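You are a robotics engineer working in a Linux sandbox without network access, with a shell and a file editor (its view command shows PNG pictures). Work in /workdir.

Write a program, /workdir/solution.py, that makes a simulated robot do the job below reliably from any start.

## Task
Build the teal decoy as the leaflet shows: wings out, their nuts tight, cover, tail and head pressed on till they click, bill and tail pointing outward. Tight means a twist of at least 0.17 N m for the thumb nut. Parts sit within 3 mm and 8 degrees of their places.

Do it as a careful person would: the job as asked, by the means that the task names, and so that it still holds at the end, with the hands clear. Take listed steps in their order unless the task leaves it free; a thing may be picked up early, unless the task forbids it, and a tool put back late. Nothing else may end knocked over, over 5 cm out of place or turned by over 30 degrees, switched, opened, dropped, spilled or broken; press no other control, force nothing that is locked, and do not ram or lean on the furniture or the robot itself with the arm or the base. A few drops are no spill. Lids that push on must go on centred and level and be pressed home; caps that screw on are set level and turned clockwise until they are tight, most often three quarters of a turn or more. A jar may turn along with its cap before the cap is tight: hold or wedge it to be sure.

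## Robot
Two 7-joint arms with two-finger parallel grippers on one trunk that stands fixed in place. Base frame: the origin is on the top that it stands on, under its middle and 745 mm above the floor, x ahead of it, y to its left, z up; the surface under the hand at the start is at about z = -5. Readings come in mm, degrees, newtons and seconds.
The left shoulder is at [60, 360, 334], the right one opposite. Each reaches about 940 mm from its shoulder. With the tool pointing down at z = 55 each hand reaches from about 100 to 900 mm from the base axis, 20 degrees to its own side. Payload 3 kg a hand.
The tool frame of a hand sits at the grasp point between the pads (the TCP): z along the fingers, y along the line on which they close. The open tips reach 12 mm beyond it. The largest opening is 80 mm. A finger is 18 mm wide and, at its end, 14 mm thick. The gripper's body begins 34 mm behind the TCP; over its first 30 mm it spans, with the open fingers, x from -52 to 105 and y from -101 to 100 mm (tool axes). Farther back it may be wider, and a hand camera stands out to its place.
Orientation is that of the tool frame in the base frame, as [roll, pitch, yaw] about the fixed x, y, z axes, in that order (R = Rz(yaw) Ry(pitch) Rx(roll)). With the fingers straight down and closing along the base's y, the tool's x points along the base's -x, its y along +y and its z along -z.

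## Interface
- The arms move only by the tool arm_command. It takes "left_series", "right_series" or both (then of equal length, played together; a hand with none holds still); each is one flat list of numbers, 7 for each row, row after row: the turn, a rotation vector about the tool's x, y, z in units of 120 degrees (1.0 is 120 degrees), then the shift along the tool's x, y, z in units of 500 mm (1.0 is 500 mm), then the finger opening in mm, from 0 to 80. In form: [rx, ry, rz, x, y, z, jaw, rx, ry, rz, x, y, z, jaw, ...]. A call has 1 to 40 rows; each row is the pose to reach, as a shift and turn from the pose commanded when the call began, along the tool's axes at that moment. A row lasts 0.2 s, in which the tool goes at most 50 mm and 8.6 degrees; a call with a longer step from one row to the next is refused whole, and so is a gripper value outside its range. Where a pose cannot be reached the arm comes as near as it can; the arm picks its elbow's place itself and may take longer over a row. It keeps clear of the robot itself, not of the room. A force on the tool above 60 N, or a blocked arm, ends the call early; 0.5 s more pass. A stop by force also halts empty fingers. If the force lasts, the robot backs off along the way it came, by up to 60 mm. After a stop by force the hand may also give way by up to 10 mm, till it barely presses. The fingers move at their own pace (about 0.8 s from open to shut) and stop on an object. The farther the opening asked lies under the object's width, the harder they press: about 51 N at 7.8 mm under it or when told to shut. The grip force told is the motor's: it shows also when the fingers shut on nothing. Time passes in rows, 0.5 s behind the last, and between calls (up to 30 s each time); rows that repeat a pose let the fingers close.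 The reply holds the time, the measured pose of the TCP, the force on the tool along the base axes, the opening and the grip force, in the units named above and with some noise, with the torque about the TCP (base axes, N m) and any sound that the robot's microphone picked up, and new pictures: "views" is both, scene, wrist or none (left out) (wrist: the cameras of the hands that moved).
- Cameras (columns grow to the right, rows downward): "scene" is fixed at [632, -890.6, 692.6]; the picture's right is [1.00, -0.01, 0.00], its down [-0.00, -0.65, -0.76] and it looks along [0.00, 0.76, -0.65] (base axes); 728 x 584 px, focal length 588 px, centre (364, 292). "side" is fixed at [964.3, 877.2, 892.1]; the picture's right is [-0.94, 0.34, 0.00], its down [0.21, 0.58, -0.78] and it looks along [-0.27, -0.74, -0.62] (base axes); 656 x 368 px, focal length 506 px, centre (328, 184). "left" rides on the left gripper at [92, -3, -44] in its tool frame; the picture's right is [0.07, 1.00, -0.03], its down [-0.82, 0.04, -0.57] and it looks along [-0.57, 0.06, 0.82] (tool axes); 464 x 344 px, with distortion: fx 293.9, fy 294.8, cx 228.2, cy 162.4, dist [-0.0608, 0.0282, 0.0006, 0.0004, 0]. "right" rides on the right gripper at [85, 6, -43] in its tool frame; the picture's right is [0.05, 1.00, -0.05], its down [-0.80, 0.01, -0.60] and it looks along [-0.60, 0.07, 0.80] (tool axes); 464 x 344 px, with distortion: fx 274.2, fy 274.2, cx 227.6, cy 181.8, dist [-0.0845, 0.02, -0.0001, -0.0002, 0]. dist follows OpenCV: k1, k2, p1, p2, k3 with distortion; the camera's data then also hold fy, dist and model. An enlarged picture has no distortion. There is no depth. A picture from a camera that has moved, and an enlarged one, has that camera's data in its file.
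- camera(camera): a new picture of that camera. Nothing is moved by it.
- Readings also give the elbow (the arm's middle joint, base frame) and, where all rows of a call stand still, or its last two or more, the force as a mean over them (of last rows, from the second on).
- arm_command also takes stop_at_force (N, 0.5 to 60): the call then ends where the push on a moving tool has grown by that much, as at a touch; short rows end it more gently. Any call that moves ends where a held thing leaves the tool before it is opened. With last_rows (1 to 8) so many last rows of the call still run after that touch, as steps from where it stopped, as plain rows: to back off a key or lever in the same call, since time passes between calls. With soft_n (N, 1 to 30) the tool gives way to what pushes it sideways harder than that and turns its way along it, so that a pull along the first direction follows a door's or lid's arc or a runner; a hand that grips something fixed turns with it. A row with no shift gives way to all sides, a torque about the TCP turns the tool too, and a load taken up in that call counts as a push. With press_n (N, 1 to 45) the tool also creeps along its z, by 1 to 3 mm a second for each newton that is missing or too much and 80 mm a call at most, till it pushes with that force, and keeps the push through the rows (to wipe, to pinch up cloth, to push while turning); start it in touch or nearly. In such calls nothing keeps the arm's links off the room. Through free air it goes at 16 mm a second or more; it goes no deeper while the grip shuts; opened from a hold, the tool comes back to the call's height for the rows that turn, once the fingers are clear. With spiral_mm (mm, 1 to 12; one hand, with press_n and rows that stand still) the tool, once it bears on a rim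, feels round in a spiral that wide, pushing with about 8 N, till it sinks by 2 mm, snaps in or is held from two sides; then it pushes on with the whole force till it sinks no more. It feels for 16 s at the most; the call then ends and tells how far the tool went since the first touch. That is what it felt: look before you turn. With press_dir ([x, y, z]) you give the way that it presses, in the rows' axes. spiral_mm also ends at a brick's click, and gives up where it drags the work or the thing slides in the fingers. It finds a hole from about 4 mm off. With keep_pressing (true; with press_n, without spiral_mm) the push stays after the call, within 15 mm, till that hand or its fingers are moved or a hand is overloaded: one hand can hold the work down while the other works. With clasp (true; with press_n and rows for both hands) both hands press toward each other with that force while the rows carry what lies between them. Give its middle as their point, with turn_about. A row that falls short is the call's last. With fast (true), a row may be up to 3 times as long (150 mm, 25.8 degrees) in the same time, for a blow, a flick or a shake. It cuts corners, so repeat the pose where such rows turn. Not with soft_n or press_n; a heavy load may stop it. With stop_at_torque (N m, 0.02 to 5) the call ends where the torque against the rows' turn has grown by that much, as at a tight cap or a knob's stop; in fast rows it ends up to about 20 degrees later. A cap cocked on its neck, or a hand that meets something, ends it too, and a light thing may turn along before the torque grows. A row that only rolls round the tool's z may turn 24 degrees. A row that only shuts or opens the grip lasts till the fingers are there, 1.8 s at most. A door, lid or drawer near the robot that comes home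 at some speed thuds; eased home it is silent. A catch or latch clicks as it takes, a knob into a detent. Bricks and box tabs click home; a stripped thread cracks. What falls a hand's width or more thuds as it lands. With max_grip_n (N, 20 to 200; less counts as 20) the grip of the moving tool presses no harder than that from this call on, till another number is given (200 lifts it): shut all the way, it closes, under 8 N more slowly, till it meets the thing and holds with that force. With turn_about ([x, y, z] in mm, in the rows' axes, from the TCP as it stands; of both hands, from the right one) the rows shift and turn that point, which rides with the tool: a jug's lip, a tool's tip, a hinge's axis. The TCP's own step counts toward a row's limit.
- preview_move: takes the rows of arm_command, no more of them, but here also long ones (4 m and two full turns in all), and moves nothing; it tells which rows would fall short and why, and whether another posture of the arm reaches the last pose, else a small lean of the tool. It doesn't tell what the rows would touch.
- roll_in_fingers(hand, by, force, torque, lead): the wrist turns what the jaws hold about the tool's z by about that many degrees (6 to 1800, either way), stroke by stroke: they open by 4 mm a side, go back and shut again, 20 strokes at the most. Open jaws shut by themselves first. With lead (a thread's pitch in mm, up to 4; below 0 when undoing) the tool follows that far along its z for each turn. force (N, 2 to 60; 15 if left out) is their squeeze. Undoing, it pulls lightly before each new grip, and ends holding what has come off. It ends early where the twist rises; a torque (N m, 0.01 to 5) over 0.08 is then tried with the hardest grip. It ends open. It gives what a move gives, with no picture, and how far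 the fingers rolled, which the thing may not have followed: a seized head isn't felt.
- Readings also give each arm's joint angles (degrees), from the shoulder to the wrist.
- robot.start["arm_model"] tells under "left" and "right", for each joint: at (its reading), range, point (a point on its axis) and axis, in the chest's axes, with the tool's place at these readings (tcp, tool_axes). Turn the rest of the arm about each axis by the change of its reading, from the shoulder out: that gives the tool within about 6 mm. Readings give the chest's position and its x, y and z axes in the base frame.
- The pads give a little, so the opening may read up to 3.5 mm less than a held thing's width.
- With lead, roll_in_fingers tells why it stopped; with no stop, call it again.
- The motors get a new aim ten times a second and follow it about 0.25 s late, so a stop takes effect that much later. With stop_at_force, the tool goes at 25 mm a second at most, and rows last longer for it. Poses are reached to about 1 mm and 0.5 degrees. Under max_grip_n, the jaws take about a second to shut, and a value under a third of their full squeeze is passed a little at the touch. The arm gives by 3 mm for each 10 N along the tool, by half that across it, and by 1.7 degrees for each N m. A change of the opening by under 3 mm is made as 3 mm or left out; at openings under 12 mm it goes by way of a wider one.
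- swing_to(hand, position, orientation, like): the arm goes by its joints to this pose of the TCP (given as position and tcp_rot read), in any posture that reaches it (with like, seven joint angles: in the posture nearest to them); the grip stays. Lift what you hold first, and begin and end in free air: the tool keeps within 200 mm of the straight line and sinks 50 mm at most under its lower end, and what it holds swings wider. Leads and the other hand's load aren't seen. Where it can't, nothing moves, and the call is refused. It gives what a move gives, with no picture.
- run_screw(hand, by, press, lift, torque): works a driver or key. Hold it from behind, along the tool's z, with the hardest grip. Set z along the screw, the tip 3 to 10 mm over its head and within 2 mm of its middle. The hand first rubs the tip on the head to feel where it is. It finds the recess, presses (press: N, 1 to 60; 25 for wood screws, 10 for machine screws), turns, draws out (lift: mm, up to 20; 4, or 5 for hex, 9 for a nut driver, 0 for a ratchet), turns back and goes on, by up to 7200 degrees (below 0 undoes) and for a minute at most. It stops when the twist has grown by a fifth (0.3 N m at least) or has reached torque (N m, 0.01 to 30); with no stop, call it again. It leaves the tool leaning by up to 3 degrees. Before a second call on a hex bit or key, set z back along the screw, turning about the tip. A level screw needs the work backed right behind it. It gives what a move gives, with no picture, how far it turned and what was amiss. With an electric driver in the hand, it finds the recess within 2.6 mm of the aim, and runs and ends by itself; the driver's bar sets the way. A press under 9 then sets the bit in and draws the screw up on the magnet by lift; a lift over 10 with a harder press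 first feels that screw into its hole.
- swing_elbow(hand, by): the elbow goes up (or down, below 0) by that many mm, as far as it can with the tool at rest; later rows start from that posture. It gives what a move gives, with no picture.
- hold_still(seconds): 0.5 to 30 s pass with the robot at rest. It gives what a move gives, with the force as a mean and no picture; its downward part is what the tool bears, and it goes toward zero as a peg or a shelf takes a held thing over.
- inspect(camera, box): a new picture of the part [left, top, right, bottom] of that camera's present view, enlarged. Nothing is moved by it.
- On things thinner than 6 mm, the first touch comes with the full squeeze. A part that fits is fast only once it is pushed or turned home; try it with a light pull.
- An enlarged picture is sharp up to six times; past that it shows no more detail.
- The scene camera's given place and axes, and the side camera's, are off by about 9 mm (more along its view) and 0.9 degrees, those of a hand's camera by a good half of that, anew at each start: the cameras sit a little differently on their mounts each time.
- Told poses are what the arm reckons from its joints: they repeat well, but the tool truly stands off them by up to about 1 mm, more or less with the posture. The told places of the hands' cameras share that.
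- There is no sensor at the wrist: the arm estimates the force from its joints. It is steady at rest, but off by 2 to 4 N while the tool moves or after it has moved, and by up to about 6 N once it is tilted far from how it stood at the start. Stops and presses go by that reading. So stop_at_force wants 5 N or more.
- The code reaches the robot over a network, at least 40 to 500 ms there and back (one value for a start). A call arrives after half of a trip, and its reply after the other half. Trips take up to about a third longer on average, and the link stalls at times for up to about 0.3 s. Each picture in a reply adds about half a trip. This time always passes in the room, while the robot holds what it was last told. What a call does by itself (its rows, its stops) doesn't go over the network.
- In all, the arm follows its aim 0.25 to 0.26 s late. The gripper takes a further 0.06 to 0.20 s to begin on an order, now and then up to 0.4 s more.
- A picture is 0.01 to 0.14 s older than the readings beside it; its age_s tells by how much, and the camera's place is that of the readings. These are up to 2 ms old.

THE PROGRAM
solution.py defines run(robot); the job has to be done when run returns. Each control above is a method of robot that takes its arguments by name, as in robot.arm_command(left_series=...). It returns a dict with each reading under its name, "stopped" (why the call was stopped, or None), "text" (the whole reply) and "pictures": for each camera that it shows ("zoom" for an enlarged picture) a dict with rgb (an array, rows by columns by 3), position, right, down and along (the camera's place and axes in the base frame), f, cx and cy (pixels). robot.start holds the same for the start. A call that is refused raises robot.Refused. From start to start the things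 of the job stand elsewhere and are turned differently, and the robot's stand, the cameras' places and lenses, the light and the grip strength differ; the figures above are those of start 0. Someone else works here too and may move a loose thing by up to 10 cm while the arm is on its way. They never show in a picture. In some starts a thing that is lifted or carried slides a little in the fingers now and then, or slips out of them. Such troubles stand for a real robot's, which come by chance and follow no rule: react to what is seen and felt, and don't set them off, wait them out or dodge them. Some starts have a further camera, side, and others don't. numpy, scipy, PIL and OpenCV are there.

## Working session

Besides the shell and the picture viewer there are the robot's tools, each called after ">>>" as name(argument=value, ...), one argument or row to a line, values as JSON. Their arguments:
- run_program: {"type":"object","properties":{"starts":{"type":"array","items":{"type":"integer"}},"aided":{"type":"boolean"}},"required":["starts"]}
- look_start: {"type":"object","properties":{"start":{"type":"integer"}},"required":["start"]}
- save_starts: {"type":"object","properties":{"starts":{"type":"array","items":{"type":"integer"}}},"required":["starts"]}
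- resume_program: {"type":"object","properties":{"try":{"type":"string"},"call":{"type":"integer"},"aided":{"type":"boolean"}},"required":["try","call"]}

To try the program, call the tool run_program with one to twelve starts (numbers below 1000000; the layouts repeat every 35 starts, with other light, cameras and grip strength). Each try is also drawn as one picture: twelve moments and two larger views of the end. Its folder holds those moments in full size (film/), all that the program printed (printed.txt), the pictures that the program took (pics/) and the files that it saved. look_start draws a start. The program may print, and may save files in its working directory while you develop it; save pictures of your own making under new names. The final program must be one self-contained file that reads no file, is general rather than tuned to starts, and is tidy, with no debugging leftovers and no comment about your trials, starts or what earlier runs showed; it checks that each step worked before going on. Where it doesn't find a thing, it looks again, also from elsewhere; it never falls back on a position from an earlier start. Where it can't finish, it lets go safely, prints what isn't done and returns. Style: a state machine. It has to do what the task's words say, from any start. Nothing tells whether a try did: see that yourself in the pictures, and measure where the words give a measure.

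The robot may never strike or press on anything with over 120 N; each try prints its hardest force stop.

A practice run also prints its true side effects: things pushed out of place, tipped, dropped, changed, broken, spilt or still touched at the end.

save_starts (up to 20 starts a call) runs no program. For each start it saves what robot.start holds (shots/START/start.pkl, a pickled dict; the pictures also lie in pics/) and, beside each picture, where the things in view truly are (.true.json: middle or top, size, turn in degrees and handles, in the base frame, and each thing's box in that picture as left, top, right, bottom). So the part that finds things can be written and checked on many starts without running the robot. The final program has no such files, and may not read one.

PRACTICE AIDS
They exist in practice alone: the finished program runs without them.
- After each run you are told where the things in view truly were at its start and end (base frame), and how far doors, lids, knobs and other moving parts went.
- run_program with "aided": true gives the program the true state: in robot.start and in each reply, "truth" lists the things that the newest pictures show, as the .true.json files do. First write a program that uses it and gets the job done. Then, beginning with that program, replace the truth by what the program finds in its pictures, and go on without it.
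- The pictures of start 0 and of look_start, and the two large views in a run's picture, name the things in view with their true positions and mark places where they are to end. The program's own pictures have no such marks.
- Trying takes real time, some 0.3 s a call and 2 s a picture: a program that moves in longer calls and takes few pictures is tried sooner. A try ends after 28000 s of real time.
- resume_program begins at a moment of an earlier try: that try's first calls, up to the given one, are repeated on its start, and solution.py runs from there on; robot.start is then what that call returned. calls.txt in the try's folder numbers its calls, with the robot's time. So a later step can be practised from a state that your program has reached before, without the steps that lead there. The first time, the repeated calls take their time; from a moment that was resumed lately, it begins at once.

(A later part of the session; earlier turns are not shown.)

```bash
cd /workdir && cat src/c_vision.py src/d_arms.py
```

```text
# ---------------------------------------------------------------- fitting shapes to pictures

GLARE = 245   # brightness from which on the edges of a pale thing are lost against the table


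class View:
    """An enlarged (so undistorted) picture; mount corrects the pose that its camera reports."""

    def __init__(self, picture, mount, blockers=()):
        self.rgb, self.mount, self.blockers = picture['rgb'], mount, list(blockers)
        self.told = camera_pose(picture)
        self.f, self.centre = picture['f'], np.array([picture['cx'], picture['cy']]) - 0.5
        self.size = np.array(self.rgb.shape[1::-1])
        self.smooth = cv2.GaussianBlur(self.rgb.astype(np.float32), (0, 0), 0.9)

    @property
    def pose(self):
        return self.told @ self.mount

    def project(self, points):
        local = carry(invert(self.pose), points)
        return self.f * local[..., :2] / np.maximum(local[..., 2:], 1) + self.centre

    def holds(self, pixels, border=3):
        return ((pixels > border) & (pixels < self.size - 1 - border)).all(-1)

    def shows(self, points, blockers=()):
        seen = self.holds(self.project(points))
        for shape, T in self.blockers + list(blockers):
            back = invert(T)
            seen &= ~shape.hides(carry(back, points), carry(back, self.pose[:3, 3]), 0.8)
        return seen


def showing(views, points, share=0.3):
    return [view for view in views if view.holds(view.project(points)).mean() > share]


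def camera_pose(picture):
    axes = np.array([picture['right'], picture['down'], picture['along']]).T
    return frame(picture['position'], Rotation.from_matrix(axes).as_matrix())


def read(image, pixels):
    where = np.ascontiguousarray(pixels, np.float32)
    return cv2.remap(image, where, None, cv2.INTER_LINEAR, borderMode=cv2.BORDER_REPLICATE)


class Match:
    """For samples of a shape's outline, the picture's edges that run alike within reach (mm)."""

    def __init__(self, shape, T, view, reach, blockers=(), count=260):
        self.view = view
        camera = view.pose
        index, fraction, weights, outward = shape.outline(carry(invert(T), camera[:3, 3]), count)
        points = carry(T, shape.on_edges(index, fraction))
        seen = view.shows(points, blockers)
        self.share = seen.mean() if len(seen) else 0.0
        self.index, self.fraction, self.weights = index[seen], fraction[seen], weights[seen]
        self.points = points = points[seen]
        if len(points) == 0:
            return
        self.pixels = view.project(points)
        tangent = unit(view.project(carry(T, shape.on_edges(self.index, self.fraction + 0.01))) - self.pixels)
        self.across = across = tangent @ [[0, 1], [-1, 0]]
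        local = carry(invert(camera), points)
        self.pixel = np.median(local[:, 2]) / view.f
        self.normals = np.c_[across, -(across * local[:, :2]).sum(1) / local[:, 2]] @ camera[:3, :3].T
        half = int(np.ceil(reach / self.pixel)) + 3
        steps = np.arange(-half, half + 1)
        where = self.pixels[:, None] + steps[:, None] * across[:, None]
        lanes = np.array([read(view.smooth, where + t * tangent[:, None]) for t in (-3, -1.5, 0, 1.5, 3)])
        profile = np.average(lanes, 0, (1, 2, 2, 2, 1))
        self.weights = self.weights * np.where(shape.pale & (profile[:, half].min(1) > GLARE), 0.1, 1)
        rise = np.gradient(profile, axis=1)
        steep, stray = (rise ** 2).sum(-1), (((lanes[-1] - lanes[0]) / 6) ** 2).sum(-1)
        inside = shape.contrast[self.index] * np.sign((outward[seen] @ T[:3, :3].T * self.normals).sum(1))[:, None]
        fitting = np.where((rise * inside[:, None]).sum(-1) > 0, 0.3, 1)
        slope = np.sqrt(steep)
        before, here, after = slope[:, :-2], slope[:, 1:-1], slope[:, 2:]
        floor = 1.6 + 0.012 * profile.mean(-1)
        strength = (steep / (steep + floor ** 2) * (0.7 + 0.3 * slope / (slope + 8))
                    * (steep / (steep + stray + 1e-6)) ** 6 * fitting * view.holds(where, 1))[:, 1:-1]
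        strength = strength * ((here >= before) & (here > after))
        place = steps[1:-1] + 0.5 * (after - before) / np.maximum(2 * here - before - after, 1e-6)
        strongest = np.argsort(-strength, axis=1)[:, :min(6, half)]
        self.strengths = np.take_along_axis(strength, strongest, 1)
        self.offsets = np.clip(np.take_along_axis(place, strongest, 1), -half, half) * local[:, 2:] / view.f

    def slope_of(self, origin):
        """How the samples move across their edges with a twist about the origin."""
        return np.c_[self.normals, np.cross(self.points - origin, self.normals)]

    def support(self, moved=0.0, within=0.3):
        width = np.hypot(within, self.pixel) * np.where(self.weights < 0.5, 2, 1)
        miss = (self.offsets - np.reshape(moved, (-1, 1))) / width[:, None]
        return (self.strengths * np.exp(-0.5 * miss ** 2)).max(1)


def agree(matches, J, sigma, drift, reach, search):
    """The step of the unknowns that lays most samples on edges, given their spread and drift so far."""
    columns = min(m.offsets.shape[1] for m in matches)
    offsets = np.vstack([m.offsets[:, :columns] for m in matches])
    strengths = np.vstack([m.strengths[:, :columns] for m in matches])
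    weights = np.concatenate([m.weights for m in matches])
    pixel = np.concatenate([np.full(len(m.points), m.pixel) for m in matches])

    def settle(step, widths):
        for width in widths:
            width = np.hypot(width, 0.7 * pixel)
            miss = offsets - (J @ step)[:, None]
            odds = strengths ** 2 * np.exp(-0.5 * (miss / width[:, None]) ** 2)
            total = odds.sum(1)
            trust = weights * odds.max(1) / (odds.max(1) + 0.15) / (3 * width ** 2)
            goal = (odds * offsets).sum(1) / (total + 1e-9)
            step = np.linalg.solve(J.T * trust @ J + np.diag(sigma ** -2.0),
                                   J.T @ (trust * goal) - drift / sigma ** 2)
        merit = (np.sqrt(weights) * odds.max(1)).sum() - (((step + drift) / sigma) ** 2).sum()
        return merit, step

    widths = reach * np.array([0.5, 0.35, 0.25, 0.18, 0.12, 0.08, 0.08])
    results = [settle(np.zeros(len(sigma)), widths), settle(np.zeros(len(sigma)), widths[3:])]
    if search:
        scatter = np.linalg.inv(J.T @ J / len(J) / (0.3 * reach) ** 2 + np.diag(sigma ** -2.0))
        trials = np.random.default_rng(0).standard_normal((1500, len(sigma))) @ np.linalg.cholesky(scatter).T
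        grid = np.linspace(-1.5 * reach, 1.5 * reach, 49)
        table = (strengths[:, None] * np.exp(-0.5 * ((offsets[:, None] - grid[:, None]) / (0.12 * reach)) ** 2)).max(2)
        cells = np.clip(np.rint(trials @ J.T / (grid[1] - grid[0])).astype(int) + 24, 0, 48)
        merits = table[np.arange(len(J)), cells] @ np.sqrt(weights)
        results += [settle(trials[k], widths[3:]) for k in np.argsort(-merits)[:6]]
    return max(results, key=lambda r: r[0])[1]


ARM_ERROR = spread(0.35, 0.35, 0.06, 0.06)


def fit(shape, guess, views, sigma, reach=6.0, blockers=(), slack=1.0, mount_sigma=None, count=260):
    """Lays a shape on the pictures' edges; gives its pose, the share of its outline found, and its scale.

    Each picture may be off by the arm's error (times slack).  With mount_sigma the cameras' mounts are
    corrected in place and the shape's scale is found too.
    """
    centre = frame(shape.middle)
    start = guess @ centre
    T, scale, sized = start, 1.0, shape
    mounts = list({id(v.mount): v.mount for v in views}.values()) if mount_sigma is not None else []
    stations = list({tuple(np.round(v.told[:3, 3] / 4)) for v in views})
    slack = slack if len(stations) > 1 else 1e-3
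    reaches = [reach, max(reach / 2, 2.0), 2.0, 1.5] if reach > 2 else [reach, 1.5]
    for k, reach in enumerate(reaches):
        pose = T @ frame(-sized.middle)
        matches = [Match(sized, pose, v, reach + slack, blockers, count) for v in views]
        matches = [m for m in matches if len(m.points) > 8]
        if not matches:
            return guess, 0.0, 1.0
        blocks = []
        for m in matches:
            camera = m.view.pose
            of_camera = -m.slope_of(camera[:3, 3])
            of_mount = np.c_[of_camera[:, :3] @ camera[:3, :3], of_camera[:, 3:] @ camera[:3, :3]]
            station = tuple(np.round(m.view.told[:3, 3] / 4))
            blocks.append(np.hstack([m.slope_of(T[:3, 3]), (m.normals * (m.points - T[:3, 3])).sum(1)[:, None]]
                                    + [of_mount * (m.view.mount is mount) for mount in mounts]
                                    + [of_camera * (station == s) for s in stations]))
        sigmas = np.r_[sigma, 0.03 if mounts else 1e-6, np.ravel([mount_sigma] * len(mounts)),
                       np.tile(slack * ARM_ERROR, len(stations))]
        drift = np.r_[twist_between(start, T), scale - 1, np.ravel([twist_between(np.eye(4), m) for m in mounts]),
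                      np.zeros(6 * len(stations))]
        step = agree(matches, np.vstack(blocks), sigmas, drift, reach, search=reach > 2)
        T = nudge(T, step[:6])
        for j, mount in enumerate(mounts):
            mount[:] = mount @ nudge(np.eye(4), step[7 + 6 * j:13 + 6 * j])
        if mounts:
            scale *= 1 + step[6]
            sized = shape.scaled(scale)
    found = np.concatenate([m.support(J @ step) for m, J in zip(matches, blocks)])
    weights = np.sqrt(np.concatenate([m.weights for m in matches]))
    return T @ frame(-sized.middle), found @ weights / (weights.sum() + 3), scale


def best(fits):
    return max(fits, key=lambda found: found[1])


def fit_part(part, guess, views, blockers, count=260):
    """The best fit of a loose part, among the ways round that look alike, and its merit."""
    for sigma, reach in ((spread(4, 4, 6, 6), 8), (spread(2, 2, 3, 3), 3)):
        fits = [fit(part.shape, guess @ twin, views, sigma, reach, blockers, count=count) for twin in part.twins]
        guess, merit, _ = best(fits)
    return part.squared(guess), merit


def fit_held(shape, guess, tool, views, blockers, slack):
    """The best fit of a part in the fingers, between which it may have slid and turned, and its merit."""
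    T, merit, _ = fit(shape, guess, views, spread(1, 1, 0.7, 0.7), 3, blockers, slack)
    pads = tool @ shift(z=7)
    slides = np.random.default_rng(0).standard_normal((160, 6)) * [4, 0, 4, 0.08, 0.35, 0.15]
    for k, slide in enumerate([np.zeros(6), *slides]):
        slid = pads @ nudge(np.eye(4), slide / (1 + k % 2)) @ invert(pads) @ (T if k % 2 else guess)
        for sigma, reach in ((spread(4, 4, 6, 5), 10), (spread(2, 2, 3, 3), 3)):
            slid, other_merit, _ = fit(shape, slid, views, sigma, reach, blockers, slack)
        if other_merit > merit + 0.05:
            T, merit = slid, other_merit
        if merit > 0.53:
            break
    return T, merit


def calibrate(shape, guess, views):
    """Finds the cameras' mounts (in place) from pictures of a level thing; gives its pose, merit and scale."""
    mounts = list({id(v.mount): v.mount for v in views}.values())
    mount_sigma = spread(5, 10, 0.6, 0.6)
    keys = np.array([[60, 0, 0], [-60, 0, 0], [0, 40, 10], [0, -40, 10]])
    sigma = np.r_[spread(20, 20, 0.01, 5), 0.03, np.tile(mount_sigma, len(mounts))]

    def misses(x, sightings):
        for mount, twist in zip(mounts, x[7:].reshape(-1, 6)):
            mount[:] = nudge(np.eye(4), twist)
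        points = carry(nudge(guess, x[:6]), keys * (1 + x[6]))
        return np.r_[np.ravel([(v.project(points) - pixels) * 650 / v.f for v, pixels in sightings]), x / sigma]

    x = np.zeros(len(sigma))
    for _ in range(3):
        sized, sightings = shape.scaled(1 + x[6]), []
        for view in views:
            T = fit(sized, nudge(guess, x[:6]), [view], spread(6, 6, 0.5, 1.5), reach=14)[0]
            T, merit, _ = fit(sized, T, [view], spread(8, 8, 0.5, 1), reach=4)
            if merit > 0.45:
                sightings.append((view, view.project(carry(T, keys * (1 + x[6])))))
        x = least_squares(misses, x, x_scale=sigma, loss='soft_l1', args=[sightings]).x
        misses(x, sightings)
    T, merit, scale = fit(shape.scaled(1 + x[6]), nudge(guess, x[:6]), views, spread(2, 2, 0.01, 1), reach=2,
                          mount_sigma=mount_sigma)
    return T, merit * len(sightings) / len(views), scale * (1 + x[6])


# ---------------------------------------------------------------- the arms

class Trouble(Exception):
    """A step did not come out as it should."""


PALM = np.array([[(-24, -105, -110), (24, 105, -31)], [(-35, -105, -110), (35, 105, -82)],
                 [(-56, -25, -83), (-20, 25, -35)], [(20, -14, -98), (90, 14, -52)],
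                 [(62, -30, -80), (122, 30, -26)], [(-50, -50, -260), (50, 50, -100)],
                 [(20, 20, -145), (85, 85, -95)]], float)
TIP = 12.0
FINGER = np.array([[(-9, 0, -6), (9, 14, TIP)], [(-10.5, 2, -14), (10.5, 20, -6)], [(-10.5, 9, -34), (10.5, 26, -14)]])
BALL = ellipsoid([1, 1, 1]).skin(0.3)
REST = np.array([0, 0, 0, 110, 0, 70, -45.0])
ROW_MM, ROW_DEGREES = 44, 7.4
STROKE = 45   # degrees through which a nut is twisted with the full grip
GIVE = np.array([0.18, 0.18, 0.35])   # mm for each newton on the tool


def hand_boxes(opening, shut=None, swept=False):
    """Boxes in the tool frame that hold the hand as it closes from opening to shut; swept, also its way in."""
    finger = FINGER + np.outer([opening if shut is None else shut, opening], Y) / 2
    boxes = np.concatenate([PALM, finger, np.sort(finger * [1, -1, 1], axis=1)])
    boxes[:, 0, 2] -= 70 * swept
    return boxes


def box_distance(boxes, points, cap=40.0):
    """Least distance between any of the boxes and any of the points, or the cap if that is less."""
    points = points[((points > boxes[:, 0].min(0) - cap) & (points < boxes[:, 1].max(0) + cap)).all(1)]
    beyond = np.maximum(np.maximum(boxes[:, 0] - points[:, None], points[:, None] - boxes[:, 1]), 0)
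    return np.sqrt(np.einsum('ijk,ijk->ij', beyond, beyond).min(initial=cap ** 2))


@functools.lru_cache(maxsize=None)
def hand_shape(opening):
    return Shape([block(*box.T.ravel()) for box in hand_boxes(opening)])


def line(start, end, step=ROW_MM, eased=True):
    """Poses along the straight way to the end, at most a step apart."""
    distance, angle = gap(start, end)
    count = int(max(distance / step, angle / ROW_DEGREES) * (np.pi / 2 if eased else 1)) + 1
    shares = np.arange(1, count + 1) / count
    twist = twist_between(start, end)
    return [nudge(start, s * twist) for s in (np.sin(shares * np.pi / 2) ** 2 if eased else shares)]


class Arm:
    """One arm with its hand and camera.  Both arms share the latest readings."""

    def __init__(self, robot, name, readings):
        self.robot, self.name, self.readings = robot, name, readings
        model = readings['arm_model'][name]
        chest = frame(readings['chest position'], np.transpose(readings['chest axes']))
        self.axes, self.points = unit(np.array(model['axis']) @ chest[:3, :3].T), carry(chest, model['point'])
        self.at, self.limits = np.array(model['at']), np.transpose(model['range'])
        self.tool = chest @ frame(model['tcp'], Rotation.from_matrix(np.transpose(model['tool_axes'])).as_matrix())
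        self.lens = robot.camera(camera=name)['pictures'][name]
        self.camera = invert(self.pose) @ camera_pose(self.lens)
        self.mount = np.eye(4)
        self.jaw = min(self.width, 80.0)
        self.part, self.grasp = None, None
        self.heard = ''

    @property
    def pose(self):
        angles = self.readings[self.name + '_tcp_rot']
        return frame(self.readings[self.name + '_position'], Rotation.from_euler('xyz', angles, degrees=True).as_matrix())

    @property
    def joints(self):
        return np.array(self.readings[self.name + '_joint angles'])

    @property
    def width(self):
        return self.readings[self.name + '_width']

    @property
    def force(self):
        return np.array(self.readings[self.name + '_ft_force'])

    @property
    def clicked(self):
        return 'snap' in self.heard or 'click' in self.heard

    def forward(self, joints):
        """For rows of joint angles: the tool's poses, and the joints' axes and points."""
        T = np.tile(np.eye(4), (len(joints), 1, 1))
        axes, points = [], []
        for axis, point, angles in zip(self.axes, self.points, np.radians(joints - self.at).T):
            axes.append(T[:, :3, :3] @ axis)
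            points.append(T[:, :3, :3] @ point + T[:, :3, 3])
            T[:, :3, :3] = T[:, :3, :3] @ Rotation.from_rotvec(np.outer(angles, axis)).as_matrix()
            T[:, :3, 3] = points[-1] - T[:, :3, :3] @ point
        return T @ self.tool, np.stack(axes, 1), np.stack(points, 1)

    def solve(self, poses):
        """Joint angles, elbow up, for each pose, and their strain, which is infinite out of reach."""
        poses = np.asarray(poses)
        joints = np.tile(REST, (len(poses), 1))
        low, high = self.limits
        for k in range(24):
            T, axes, points = self.forward(joints)
            miss = np.c_[(poses[:, :3, 3] - T[:, :3, 3]) / 400, poses[:, :3, 2] - T[:, :3, 2]]
            J = np.concatenate([np.cross(axes, T[:, None, :3, 3] - points) / 400, np.cross(axes, T[:, None, :3, 2])], 2)
            pull = 0.05 * 0.7 ** k * np.array([0.15, 0.01, 1, 0.01, 0.15, 0.05, 1])
            slope = (J @ miss[:, :, None])[:, :, 0] - pull * np.radians(joints - REST)
            step = np.degrees(np.linalg.solve(J @ J.transpose(0, 2, 1) + np.diag(2 * pull), slope[:, :, None]))[:, :, 0]
            joints = np.clip(joints + step / np.maximum(abs(step).max(1, keepdims=True) / 20, 1), low, high)
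        roll = np.degrees(np.arctan2(*[(poses[:, :3, 0] * T[:, :3, k]).sum(1) for k in (1, 0)]))
        middle = (low + high) / 2
        joints[:, 6] = middle[6] + wrap(joints[:, 6] + roll * np.sign(self.axes[6] @ self.tool[:3, 2]) - middle[6])
        spare = np.c_[np.minimum(joints - low, high - joints), 3 * (joints[:, 3] - 32)]
        spare[:, 3] *= 2
        reached = (np.linalg.norm(miss, axis=1) < 0.004) & (spare.min(1) > 14)
        strain = ((20 / np.maximum(spare, 1)) ** 2).sum(1) + (joints[:, 2] / 60) ** 2 + (joints[:, 4] / 120) ** 2
        return joints, np.where(reached, strain, np.inf)

    def links(self, joints):
        """Middles and radii of balls that hold the arm from the shoulder to the wrist."""
        _, (axes,), (points,) = self.forward(joints[None])
        shoulder, elbow, wrist = points[[0, 3, 5]]
        middles = np.vstack([np.linspace(shoulder, elbow, 4)[1:], np.linspace(elbow, wrist, 5)[1:4],
                             wrist + np.outer([-45, 45], axes[5])])
        return middles, np.array([90, 100, 100, 90, 85, 95, 70, 70])

    def boxes(self):
        """Boxes in the tool frame that hold the hand and its load."""
        boxes = hand_boxes(max(self.width, self.jaw), self.width if self.part else min(self.width, self.jaw))
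        for solid in self.part.shape.solids if self.part else ():
            corners = carry(invert(self.grasp.pose), solid.rings.reshape(-1, 3))
            boxes = np.concatenate([boxes, [(corners.min(0), corners.max(0))]])
        return boxes

    def skin(self, pose=None, joints=None):
        """Points on the hand and the arm, as they stand or in another posture."""
        middles, radii = self.links(self.joints if joints is None else joints)
        hand = carry(self.pose if pose is None else pose, hand_shape(round(self.width)).skin(10))
        return np.vstack([hand, (middles[:, None] + radii[:, None, None] * BALL).reshape(-1, 3)])

    def call(self, control, **arguments):
        reply = getattr(self.robot, control)(**arguments)
        self.readings.update(reply)
        self.heard += reply.get('heard') or ''
        self.confirm_hold()
        return reply

    def confirm_hold(self):
        stop = self.readings.get('stopped') or ''
        told = 'left the tool' in stop and f'{self.name} hand' in stop
        if self.part and (told or self.width < self.grasp.width / 2 - 1):
            part, self.part = self.part, None
            part.pose, part.mounted = None, False
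            raise Trouble(f'the {part.name} slipped out of the {self.name} hand')

    def rows(self, poses):
        steps = [invert(self.pose) @ T for T in poses]
        numbers = [np.r_[np.degrees(rotvec(T)) / 120, T[:3, 3] / 500, self.jaw] for T in steps]
        return {self.name + '_series': np.ravel(numbers).tolist()}

    def follow(self, poses, **options):
        """Plays the poses as rows, in as many calls as they need; gives the last reply."""
        while True:
            count = next((k for k, T in enumerate(poses[:40]) if gap(self.pose, T)[1] > 160), 40)
            reply = self.call('arm_command', **self.rows(poses[:count]), **options)
            poses = poses[count:]
            if reply['stopped'] or not poses:
                return reply
            poses = line(self.pose, poses[0], eased=False) + poses[1:]

    def glide(self, target):
        """A straight move through free air."""
        self.sweep(line(self.pose, target))

    def sweep(self, poses):
        reply = self.follow(poses)
        if reply['stopped']:
            raise Trouble(f'the {self.name} arm was stopped: {reply["stopped"]}')

    def feel(self, target, force=8.0, step=2.0):
        """A slow straight move that ends at a touch; gives how far it stayed short of the target."""
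        way = unit(target[:3, 3] - self.pose[:3, 3])
        self.follow(line(self.pose, target, step, eased=False), stop_at_force=force)
        return (target[:3, 3] - self.pose[:3, 3]) @ way

    def push(self, newtons, tare, over=None):
        """One step toward a push straight down; the tool gives way to the side unless it is to stay over a pose."""
        step = (self.force - tare - newtons * Z) * GIVE
        if over is not None:
            step[:2] += 0.8 * (over - self.pose)[:2, 3]
        self.follow([frame(share * np.clip(step, -3.5, 3.5)) @ self.pose for share in (0.5, 1)])

    def bear_down(self, home, tare, most):
        """Pushes ever harder toward a pose, up to so many newtons; tells whether something has clicked."""
        for _ in range(14):
            newtons = self.force[2] - tare[2]
            if self.clicked or newtons > most or self.pose[2, 3] < home[2, 3] - 4:
                break
            self.push(newtons + 6.5, tare, home if self.width < 5 else None)
            print('   press', self.force - tare, self.pose[:3, 3] - home[:3, 3])  # DEV
        return self.clicked

    def roll(self, degrees, squeeze, torque):
        """Turns a nut clockwise in the fingers; gives the degrees rolled and whether the twist reached the torque."""
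        reply = self.call('roll_in_fingers', hand=self.name, by=degrees, force=squeeze, torque=torque, lead=PITCH)
        self.jaw = self.width
        return reply['fingers rolled'], 'rose to the torque' in (reply['stopped'] or '')

    def grip(self, opening):
        self.jaw = float(np.clip(opening, 0, 80))
        self.follow([self.pose] * 3)

    def vantage(self, point, distance, bearing, slant):
        """The tool's pose for a look at the point along a bearing, slanted from straight down."""
        camera = frame(point) @ turn(Z, bearing) @ turn(Y, -slant) @ frame(axes=np.c_[Y, X, -Z]) @ shift(z=-distance)
        return camera @ invert(self.camera)

    def box_round(self, points):
        """The part of this camera's view that holds the points."""
        local = carry(invert(self.pose @ self.camera @ self.mount), points)
        rays = np.clip(local[:, :2] / np.maximum(local[:, 2:], 5), -1, 1)
        rays *= 1 + self.lens['dist'][0] * (rays ** 2).sum(1, keepdims=True)
        pixels = rays * self.lens['f'] + [self.lens['cx'], self.lens['cy']]
        return np.array([pixels.min(0), pixels.max(0)]) / self.lens['rgb'].shape[1::-1]

    def picture(self, box=((0, 0), (1, 1))):
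        """An enlarged picture; the box's corners are given as shares of the view."""
        low, high = np.clip(box, 0, 1)
        half = np.maximum(high - low, 0.15) / 2
        middle = np.clip((low + high) / 2, half, 1 - half)
        corners = np.array([middle - half, middle + half]) * (np.array(self.lens['rgb'].shape[1::-1]) - 1)
        return self.robot.inspect(camera=self.name, box=[int(v) for v in corners.ravel()])['pictures']['zoom']
```

```bash
cd /workdir && cat src/e_bench.py
```

```text
# ---------------------------------------------------------------- what stands where, and plans

# An arm with a grasp on a part at some pose of the part, and the room that the hand has there.
Hold = collections.namedtuple('Hold', 'cost arm grasp pose room')
STANDOFF = 45.0
# The ways to hold the shut fingers for a touch, with their lowest edge on z = 0.
POINTERS = np.array([shift(z=abs(T[2, :2]) @ FINGER[0, 1, :2]) @ T @ shift(z=-TIP) for T in (
    turn(Z, bearing) @ turn(Y, 180 - slant) @ turn(Z, roll) for bearing in range(0, 360, 30)
    for slant, roll in [(0, 0), *itertools.product((25, 45, 65), range(0, 360, 90))])])


def resting(shape, up):
    """The pose of a shape that lies on z = 0 with that axis up and its middle over the origin."""
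    axis = unit(np.cross(up, Z)) if abs(up[2]) < 0.999 else X
    T = turn(axis, lean(up)) @ frame(-shape.middle)
    return shift(z=-carry(T, shape.corners)[:, 2].min()) @ T


@functools.lru_cache(maxsize=None)
def room_between(first, second):
    """The room between two hands that come in to these grasps on one part."""
    return min(box_distance(hand_boxes(a.width + 10, a.width, swept=True),
                            carry(invert(a.pose) @ b.pose, hand_shape(round(b.width)).skin(10)), cap=15)
               for a, b in ((first, second), (second, first)))


def partners(hold, others):
    """Those of the other hand's holds that can be taken at the same time as this one, the best first."""
    rooms = [(h, room_between(hold.grasp, h.grasp)) for h in others if h.arm is not hold.arm]
    return sorted((h._replace(cost=h.cost + 16 / (room + 2)) for h, room in rooms if room > 2), key=lambda h: h.cost)


class Bench:
    """What is known of the table top, and the moves that are possible on it."""

    def __init__(self, arms):
        self.arms = arms
        self.table, self.hull, self.body, self.parts = 0.0, body_shape(), None, []
        self.fixtures, self.spots = np.zeros((0, 3)), np.zeros((0, 4))

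    @property
    def levels(self):
        return self.table, self.table + BOARD

    def waiting(self):
        return [part for part in self.parts if not part.mounted]

    def other(self, arm):
        return next(a for a in self.arms if a is not arm)

    def holder(self, part):
        return next((arm for arm in self.arms if arm.part is part), None)

    def things(self, but=None):
        parts = [(p.shape, p.pose) for p in self.parts if not self.holder(p)]
        return [(shape, T) for shape, T in [(self.hull, self.body)] + parts if T is not None and shape is not but]

    def assembly(self, but=None):
        """The body with the parts that sit on it without play, as one shape; and the other parts on it."""
        mounted = [p for p in self.parts if p.mounted and p is not but]
        shapes = [p.shape.moved(invert(self.body) @ p.pose) for p in mounted if 'wing' not in p.name]
        return (Shape([piece for shape in [self.hull] + shapes for piece in shape.pieces]),
                [(p.shape, p.pose) for p in mounted if 'wing' in p.name])

    def move_body(self, T):
        for part in self.parts:
            if part.mounted:
                part.pose = T @ invert(self.body) @ part.pose
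        self.body = T

    def obstacles(self, but=None, more=()):
        return np.vstack([self.fixtures, *more] + [carry(T, shape.skin()) for shape, T in self.things(but)])

    def room(self, arm, pose, joints, boxes, obstacles):
        """How far the boxes of a hand, and its arm, are from the obstacles and the table."""
        lowest = pose[2, 3] + (boxes * pose[2, :3]).min(1).sum(1).min()
        middles, radii = arm.links(joints)
        lowest_link = (middles[:, 2] - radii).min()
        high = obstacles[obstacles[:, 2] > lowest_link - 40]
        return min(lowest - self.table, lowest_link - self.table, (cdist(high, middles) - radii).min(initial=40),
                   box_distance(boxes, carry(invert(pose), obstacles[obstacles[:, 2] > lowest - 40])))

    def route(self, arm, target):
        """Poses that take a hand and its load to the target, as low as is clear; None if there is no way."""
        start = arm.pose
        (first, last), strain = arm.solve([start, target])
        if np.isinf(strain[1]):
            return None
        first[6] = arm.joints[6] + wrap(first[6] - arm.joints[6])
        boxes, obstacles = arm.boxes(), self.obstacles(more=[self.other(arm).skin()])
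        turning = arm.forward(np.linspace(first, last, 21))[0]
        angle = 20 * max(gap(A, B)[1] for A, B in zip(turning, turning[1:]))
        count = int(1.6 * max(gap(start, target)[0] / ROW_MM, angle / ROW_DEGREES)) + 2
        shares = np.sin(np.linspace(0, np.pi / 2, count + 1))[:, None] ** 2
        crossing = arm.forward(first + shares * (last - first))[0]
        crossing[:, :3, 3] = start[:3, 3] + shares * (target[:3, 3] - start[:3, 3])
        crossing[0], crossing[-1] = start, target
        for floor in min(start[2, 3], target[2, 3]) + np.array([0, 25, 50, 80, 120, 170, 230, 300]):
            crossing[:, 2, 3] = np.maximum(crossing[:, 2, 3], floor)
            path = np.array([start, *line(start, crossing[0]), *crossing[1:], *line(crossing[-1], target)])
            joints, strain = arm.solve(path)
            way = np.r_[0, np.cumsum(np.linalg.norm(np.diff(path[:, :3, 3], axis=0), axis=1))]
            if np.isinf(strain[way > 60]).any() or abs(np.diff(joints[way > 60], axis=0)).max(initial=0) > 40:
                continue
            room = np.array([self.room(arm, T, q, boxes, obstacles) for T, q in zip(path, joints)])
            if (room > np.minimum(18, np.minimum(room[0] + way / 8, room[-1] + (way[-1] - way) / 8) - 3)).all():
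                return list(path[1:])
        return None

    def leeway(self, arm, step):
        """The room that a hand and its load have along a short straight step."""
        boxes, obstacles = arm.boxes(), self.obstacles(more=[self.other(arm).skin()])
        return np.array([self.room(arm, frame(share * step) @ arm.pose, arm.joints, boxes, obstacles)
                         for share in np.linspace(0.3, 1, 8)])

    def way_out(self, arm):
        """Where a short step brings a hand that is hemmed in, with the most room all the way."""
        steps = [40 * Z, *circle(30, 25, 12), *circle(40, 0, 12)]
        reached = arm.solve([frame(step) @ arm.pose for step in steps])[1] < np.inf
        room = np.array([self.leeway(arm, step) for step in steps])
        return frame(steps[np.argmax(room.mean(1) + 3 * room.min(1) + 10 * reached)]) @ arm.pose

    def vantages(self, arm, shape, T, distance, slant, unlike=()):
        """Poses for a look at a thing, the best first: in reach, unhindered, and across the given cameras."""
        point, skin = carry(T, shape.middle), carry(T, shape.skin(8)[::1 + len(shape.skin(8)) // 60])
        poses = [arm.vantage(point, distance * farther, bearing, angle) for farther, angle in
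                 ((1, slant), (1.25, 0.6 * slant), (1.3, 58), (1.5, 5)) for bearing in range(0, 360, 20)]
        other = self.other(arm)
        blockers = self.things(shape) + [(hand_shape(round(other.width)), other.pose)]
        obstacles = self.obstacles(more=[other.skin()])
        costs = {}
        for k, (pose, joints, strain) in enumerate(zip(poses, *arm.solve(poses))):
            if k == 36 and len(costs) > 8:
                break
            if strain < np.inf and self.room(arm, pose, joints, hand_boxes(80, 0), obstacles) > 25:
                eye = (pose @ arm.camera)[:3, 3]
                hidden = np.any([s.hides(carry(invert(B), skin), carry(invert(B), eye)) for s, B in blockers], axis=0)
                alike = [unit((point - eye)[:2]) @ unit((point - C[:3, 3])[:2]) for C in unlike]
                costs[k] = (0.5 * strain + abs(joints - arm.joints).max() / 150 + 6 * hidden.mean() + 1.5 * (k // 18)
                            + 2 * max([a * a + 0.6 * a for a in alike], default=0))
        return [poses[k] for k in sorted(costs, key=costs.get)]

    def holds(self, pairs, poses, obstacles, steepest):
        """Each pair of arm and grasp that can get at the part, with the best of the part's poses for it."""
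        found = {}
        for arm in self.arms:
            tries = [(grasp, pose, pose @ grasp.pose) for a, grasp in pairs if a is arm for pose in poses]
            tries = [(grasp, pose, T) for grasp, pose, T in tries if lean(-T[:3, 2]) < steepest]
            if not tries:
                continue
            joints, strain = arm.solve([T for _, _, T in tries])
            strain = np.maximum(strain, arm.solve([T @ shift(z=-STANDOFF) for _, _, T in tries])[1])
            costs = 0.6 * strain + [grasp.cost + 3 * (lean(-T[:3, 2]) / steepest) ** 1.5 for grasp, _, T in tries]
            for k in np.argsort(costs):
                grasp, pose, T = tries[k]
                if costs[k] < np.inf and (arm, grasp) not in found:
                    room = self.room(arm, T, joints[k], hand_boxes(grasp.width + 6, grasp.width, swept=True), obstacles)
                    if room > (0 if grasp is arm.grasp else 1):
                        found[arm, grasp] = Hold(costs[k] + 4 / (room + 1), arm, grasp, pose, room)
        return sorted(found.values(), key=lambda hold: hold.cost)

    def picks(self, part, pose, firm=False, more=()):
        """The ways to get hold of a part that lies at the pose, or the way that it is held."""
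        if pose is None:
            arm = self.holder(part)
            return [Hold(0, arm, arm.grasp, None, 0)]
        if any(cdist(wing[:, :2], carry(pose, part.shape.skin(8))[:, :2]).min() < 8 for wing in more):
            return []
        pairs = [(arm, grasp) for arm in self.arms for grasp in part.grasps if grasp.firm or not firm]
        return self.holds(pairs, [pose], self.obstacles(part.shape, more), 58)

    def seats(self, part, pairs, more=()):
        goals = [self.body @ goal for goal in part.goals]
        pairs = [(arm, grasp) for arm, grasp in pairs if grasp.firm]
        return self.holds(pairs, goals, self.obstacles(part.shape, more), 6 if part.fastening == 'screw' else 36)

    def meeting(self, giver, taker):
        """The taker's hold at the place in the air where both hands can be on the part; None if there is none."""
        left, right = (h.grasp.pose for h in sorted((giver, taker), key=lambda hold: hold.arm.name))
        across = unit(right[:3, 2] - left[:3, 2])
        ahead = unit(np.cross(across, 0.01 * left[:3, 0] - right[:3, 2] - left[:3, 2]))
        level = invert(frame((left[:3, 3] + right[:3, 3]) / 2, np.c_[ahead, across, np.cross(ahead, across)]))
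        poses = np.array([shift(x, 0, z) @ turn(Z, yaw) @ turn(X, roll) @ turn(Y, pitch) @ level
                          for x, z, yaw, roll, pitch in itertools.product(
                              (480, 560), (200, 260, 320), (-20, 0, 20), (-15, 0, 15), range(0, 360, 30))])
        solved = [(h, *h.arm.solve(poses @ h.grasp.pose @ shift(z=-back))) for h in (giver, taker) for back in (0, 70)]
        costs = 0.3 * sum(strain for _, _, strain in solved) + poses[:, 2, 3] / 200
        obstacles = self.obstacles()
        for k in np.argsort(costs)[:150]:
            if costs[k] < np.inf and all(self.room(h.arm, poses[k] @ h.grasp.pose, joints[k], hand_boxes(80, 0, True),
                                                   obstacles) > 30 for h, joints, _ in solved):
                return taker._replace(pose=poses[k])
        return None

    def plan(self, part, pose, handovers=1):
        """Holds that bring a part to its place in its turn: the first one, those of any hand-overs, and the last."""
        more = [carry(self.body @ p.goals[0], p.shape.skin()) for p in self.parts[:self.parts.index(part)]
                if 'wing' in p.name and not p.mounted]
        picks = {(h.arm, h.grasp): h for h in self.picks(part, pose, True, more)}
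        direct = [(picks[h.arm, h.grasp], h) for h in self.seats(part, picks, more)]
        if direct:
            return list(min(direct, key=lambda chain: chain[0].cost + chain[1].cost))
        pairs = list(itertools.product(self.arms, part.grasps))
        picks = self.picks(part, pose, False, more)[:40]
        seats = self.seats(part, pairs, more) if picks else []
        once = ((a, b) for a in picks for b in partners(a, seats)[:2])
        twice = ((a, between, b) for between in (Hold(grasp.cost, arm, grasp, None, 0) for arm, grasp in pairs)
                 for b in partners(between, seats)[:1] for a in partners(between, picks)[:1])
        for chains in (once, twice)[:handovers]:
            for chain in sorted(chains, key=lambda chain: sum(hold.cost for hold in chain))[:12]:
                meetings = [self.meeting(a, b) for a, b in zip(chain, chain[1:])]
                if all(meetings):
                    return [chain[0], *meetings, chain[-1]]
        return None

    def free_spots(self, part, cramped=None):
        """Up to six spots for a part to wait for its turn, well away from a cramped one; the near and roomy first."""
        earlier = [carry(self.body @ p.goals[0], p.shape.skin()) for p in self.parts[:self.parts.index(part)]]
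        obstacles = self.obstacles(part.shape, earlier)
        standing = obstacles[obstacles[:, 2] > self.table + BOARD + 1][::3]
        spots = self.spots[self.spots[:, 3] > min(part.shape.radius, 50), :3]
        if cramped and cramped.pose is not None:
            spots = spots[np.linalg.norm(spots - cramped.pose[:3, 3], axis=1) > 140 + part.shape.radius]
        room = cdist(spots[:, :2], standing[:, :2]).min(1) - part.shape.radius
        costs, chosen = np.linalg.norm(spots - part.pose[:3, 3], axis=1) / 8 - np.minimum(room, 100), []
        for k in np.argsort(costs):
            if room[k] > 15 and len(chosen) < 6 and all(np.linalg.norm(spots[k] - spot) > 70 for spot in chosen):
                chosen.append(spots[k])
        return chosen

    def plan_aside(self, part, pose, cramped=None):
        """Two holds that take a part to a free spot from where it can be mounted later."""
        picks = {(h.arm, grasp): h for h in self.picks(part, pose)[:24] for grasp in part.releases(h.grasp)}
        nearest = max((T[:3, :3] @ up for T in part.twins for up in part.any_ups), key=lambda up: up @ part.pose[2, :3])
        for ups, spot in itertools.product([(nearest, Z), [part.twins[-1][:3, 2]]], self.free_spots(part, cramped)):
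            rests = [frame(spot) @ turn(Z, yaw) @ resting(part.shape, up) for up in ups for yaw in range(0, 360, 45)]
            for hold in self.holds(picks, rests, self.obstacles(part.shape), 58)[:3]:
                if self.plan(part, hold.pose):
                    return [picks[hold.arm, hold.grasp], hold]
        return None

    def movable(self, part, pose):
        return self.picks(part, pose) and (self.plan(part, pose, handovers=2) or self.plan_aside(part, pose))

    def threatened(self, part):
        """Whether a part lies where it could not be mounted from in its turn, and can be moved now."""
        return (part.pose is not None and not self.plan(part, part.pose, handovers=2)
                and (self.plan_aside(part, part.pose) or self.in_the_way(part) or self.plan_shove(part)))

    def in_the_way(self, part):
        """A loose neighbour that keeps the hands from the part, if there is one."""
        skin = carry(part.pose, part.shape.skin(8))
        for other in self.parts:
            pose = other.pose
            if other is part or other.mounted or pose is None or cdist(skin, carry(pose, other.shape.skin(8))).min() > 110:
                continue
            other.pose = None
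            freed = self.movable(part, part.pose)
            other.pose = pose
            if freed and self.plan_aside(other, pose, part):
                return other
        return None

    def touch(self, arm, stations):
        """Poses of a shut hand, turned alike, for stations of a point, obstacles and the room needed there."""
        poses = [frame(point) @ POINTERS for point, _, _ in stations]
        joints, strains = zip(*map(arm.solve, poses))
        costs = np.max(strains, 0) + 2 * POINTERS[:, 2, 2]
        for k in np.argsort(costs):
            if costs[k] < np.inf and all(self.room(arm, T[k], q[k], hand_boxes(0), obstacles) > needed
                                         for T, q, (_, obstacles, needed) in zip(poses, joints, stations)):
                yield [T[k] for T in poses]

    def plan_shove(self, part):
        """An arm and the poses with which its shut fingers shove a part out to where it can be taken."""
        skin, obstacles = carry(part.pose, part.shape.skin()), self.obstacles(part.shape)
        middle, tree = carry(part.pose, part.shape.middle), cKDTree(obstacles)
        flanks, ways = skin[skin[:, 2] > skin[:, 2].min() + 5], []
        for way, distance in itertools.product(circle(1, sides=24), (30, 60, 90, 120)):
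            track = flanks[:, None] + np.outer(np.arange(10, distance + 1, 10), way)
            rubbing = (tree.query(track, distance_upper_bound=3)[0] < 3).sum() / len(flanks)
            if rubbing < 0.3 and cdist(self.spots[self.spots[:, 3] > 0, :2], [(middle + distance * way)[:2]]).min() < 30:
                ways.append((distance + 400 * rubbing, way, distance))
        for _, way, distance in sorted(ways, key=lambda w: w[0]):
            shoved = frame((distance - 15) * way) @ part.pose
            if not any(hold.room > 3 for hold in self.picks(part, shoved)):
                continue
            lane = skin[abs((skin - middle) @ np.cross(Z, way)) < 16]
            start = middle + (((lane - middle) @ way).min() - 20) * way - 3 * Z
            stations = [(start + z * Z, np.vstack([obstacles, skin]), 2) for z in (50, 25, 0)]
            stations += [(start + s * (distance + 8) * way, obstacles, 2) for s in (0.33, 0.67, 1)]
            arms = sorted(self.arms, key=lambda a: -SIDE[a.name] * middle[1])
            shove = next(((arm, T[0], T[2], T[-1]) for arm in arms for T in self.touch(arm, stations)), None)
            if shove and self.movable(part, shoved):
                return shove
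        return None

    def wedges(self, arm, stroke):
        """Poses for shut fingers where a wing or the hull would swing, were the other hand to turn the body along."""
        other, obstacles, stroke = self.other(arm), self.obstacles(), [*stroke, shift(z=30) @ stroke[0]]
        busy = np.vstack([other.skin(T, joints)[::3] for T, joints in zip(stroke, other.solve(stroke)[0])])
        wings = sorted(self.assembly()[1], key=lambda wing: -gap(wing[1], stroke[0])[0])
        for (shape, T), inside in itertools.product([*wings, (self.hull, self.body)], (35, 22)):
            corners = carry(T, shape.girth())
            sides = np.roll(corners, -1, 0) - corners
            rim = np.linspace(corners, corners + sides, 12)
            swing = np.cross(rim - stroke[0][:3, 3], Z)
            reach, lever = np.linalg.norm(swing, axis=2), (swing * unit(np.cross(sides, Z))).sum(2)
            k = np.unravel_index(np.argmax(lever * (abs(reach.max() - inside - reach) < 3)), lever.shape)
            point = rim[k] + 18 * swing[k] / lever[k] - 9 * Z
            yield from (pose for pose, _ in self.touch(arm, [(point, busy, 18), (point, obstacles, 3)]))

    def plan_twist(self, part):
        """A hold for turning a nut on its stud, if there is one, and poses for the other hand as a wedge."""
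        pairs = [(arm, grasp) for arm in self.arms for grasp in part.grasps if grasp.firm]
        holds, first = self.holds(pairs, [self.body @ part.goals[0]], self.obstacles(part.shape), 6), None
        for hold in sorted(holds, key=lambda h: h.cost - SIDE[h.arm.name] * (h.pose - self.body)[1, 3] / 5):
            stroke = [hold.pose @ hold.grasp.pose @ turn(Z, a) for a in (0, STROKE / 2, STROKE)]
            if hold.arm.solve(stroke)[1].max() < np.inf:
                first, wedges = first or hold, list(itertools.islice(self.wedges(self.other(hold.arm), stroke), 6))
                if len(wedges) > 1:
                    return hold, wedges
        return first, []
```

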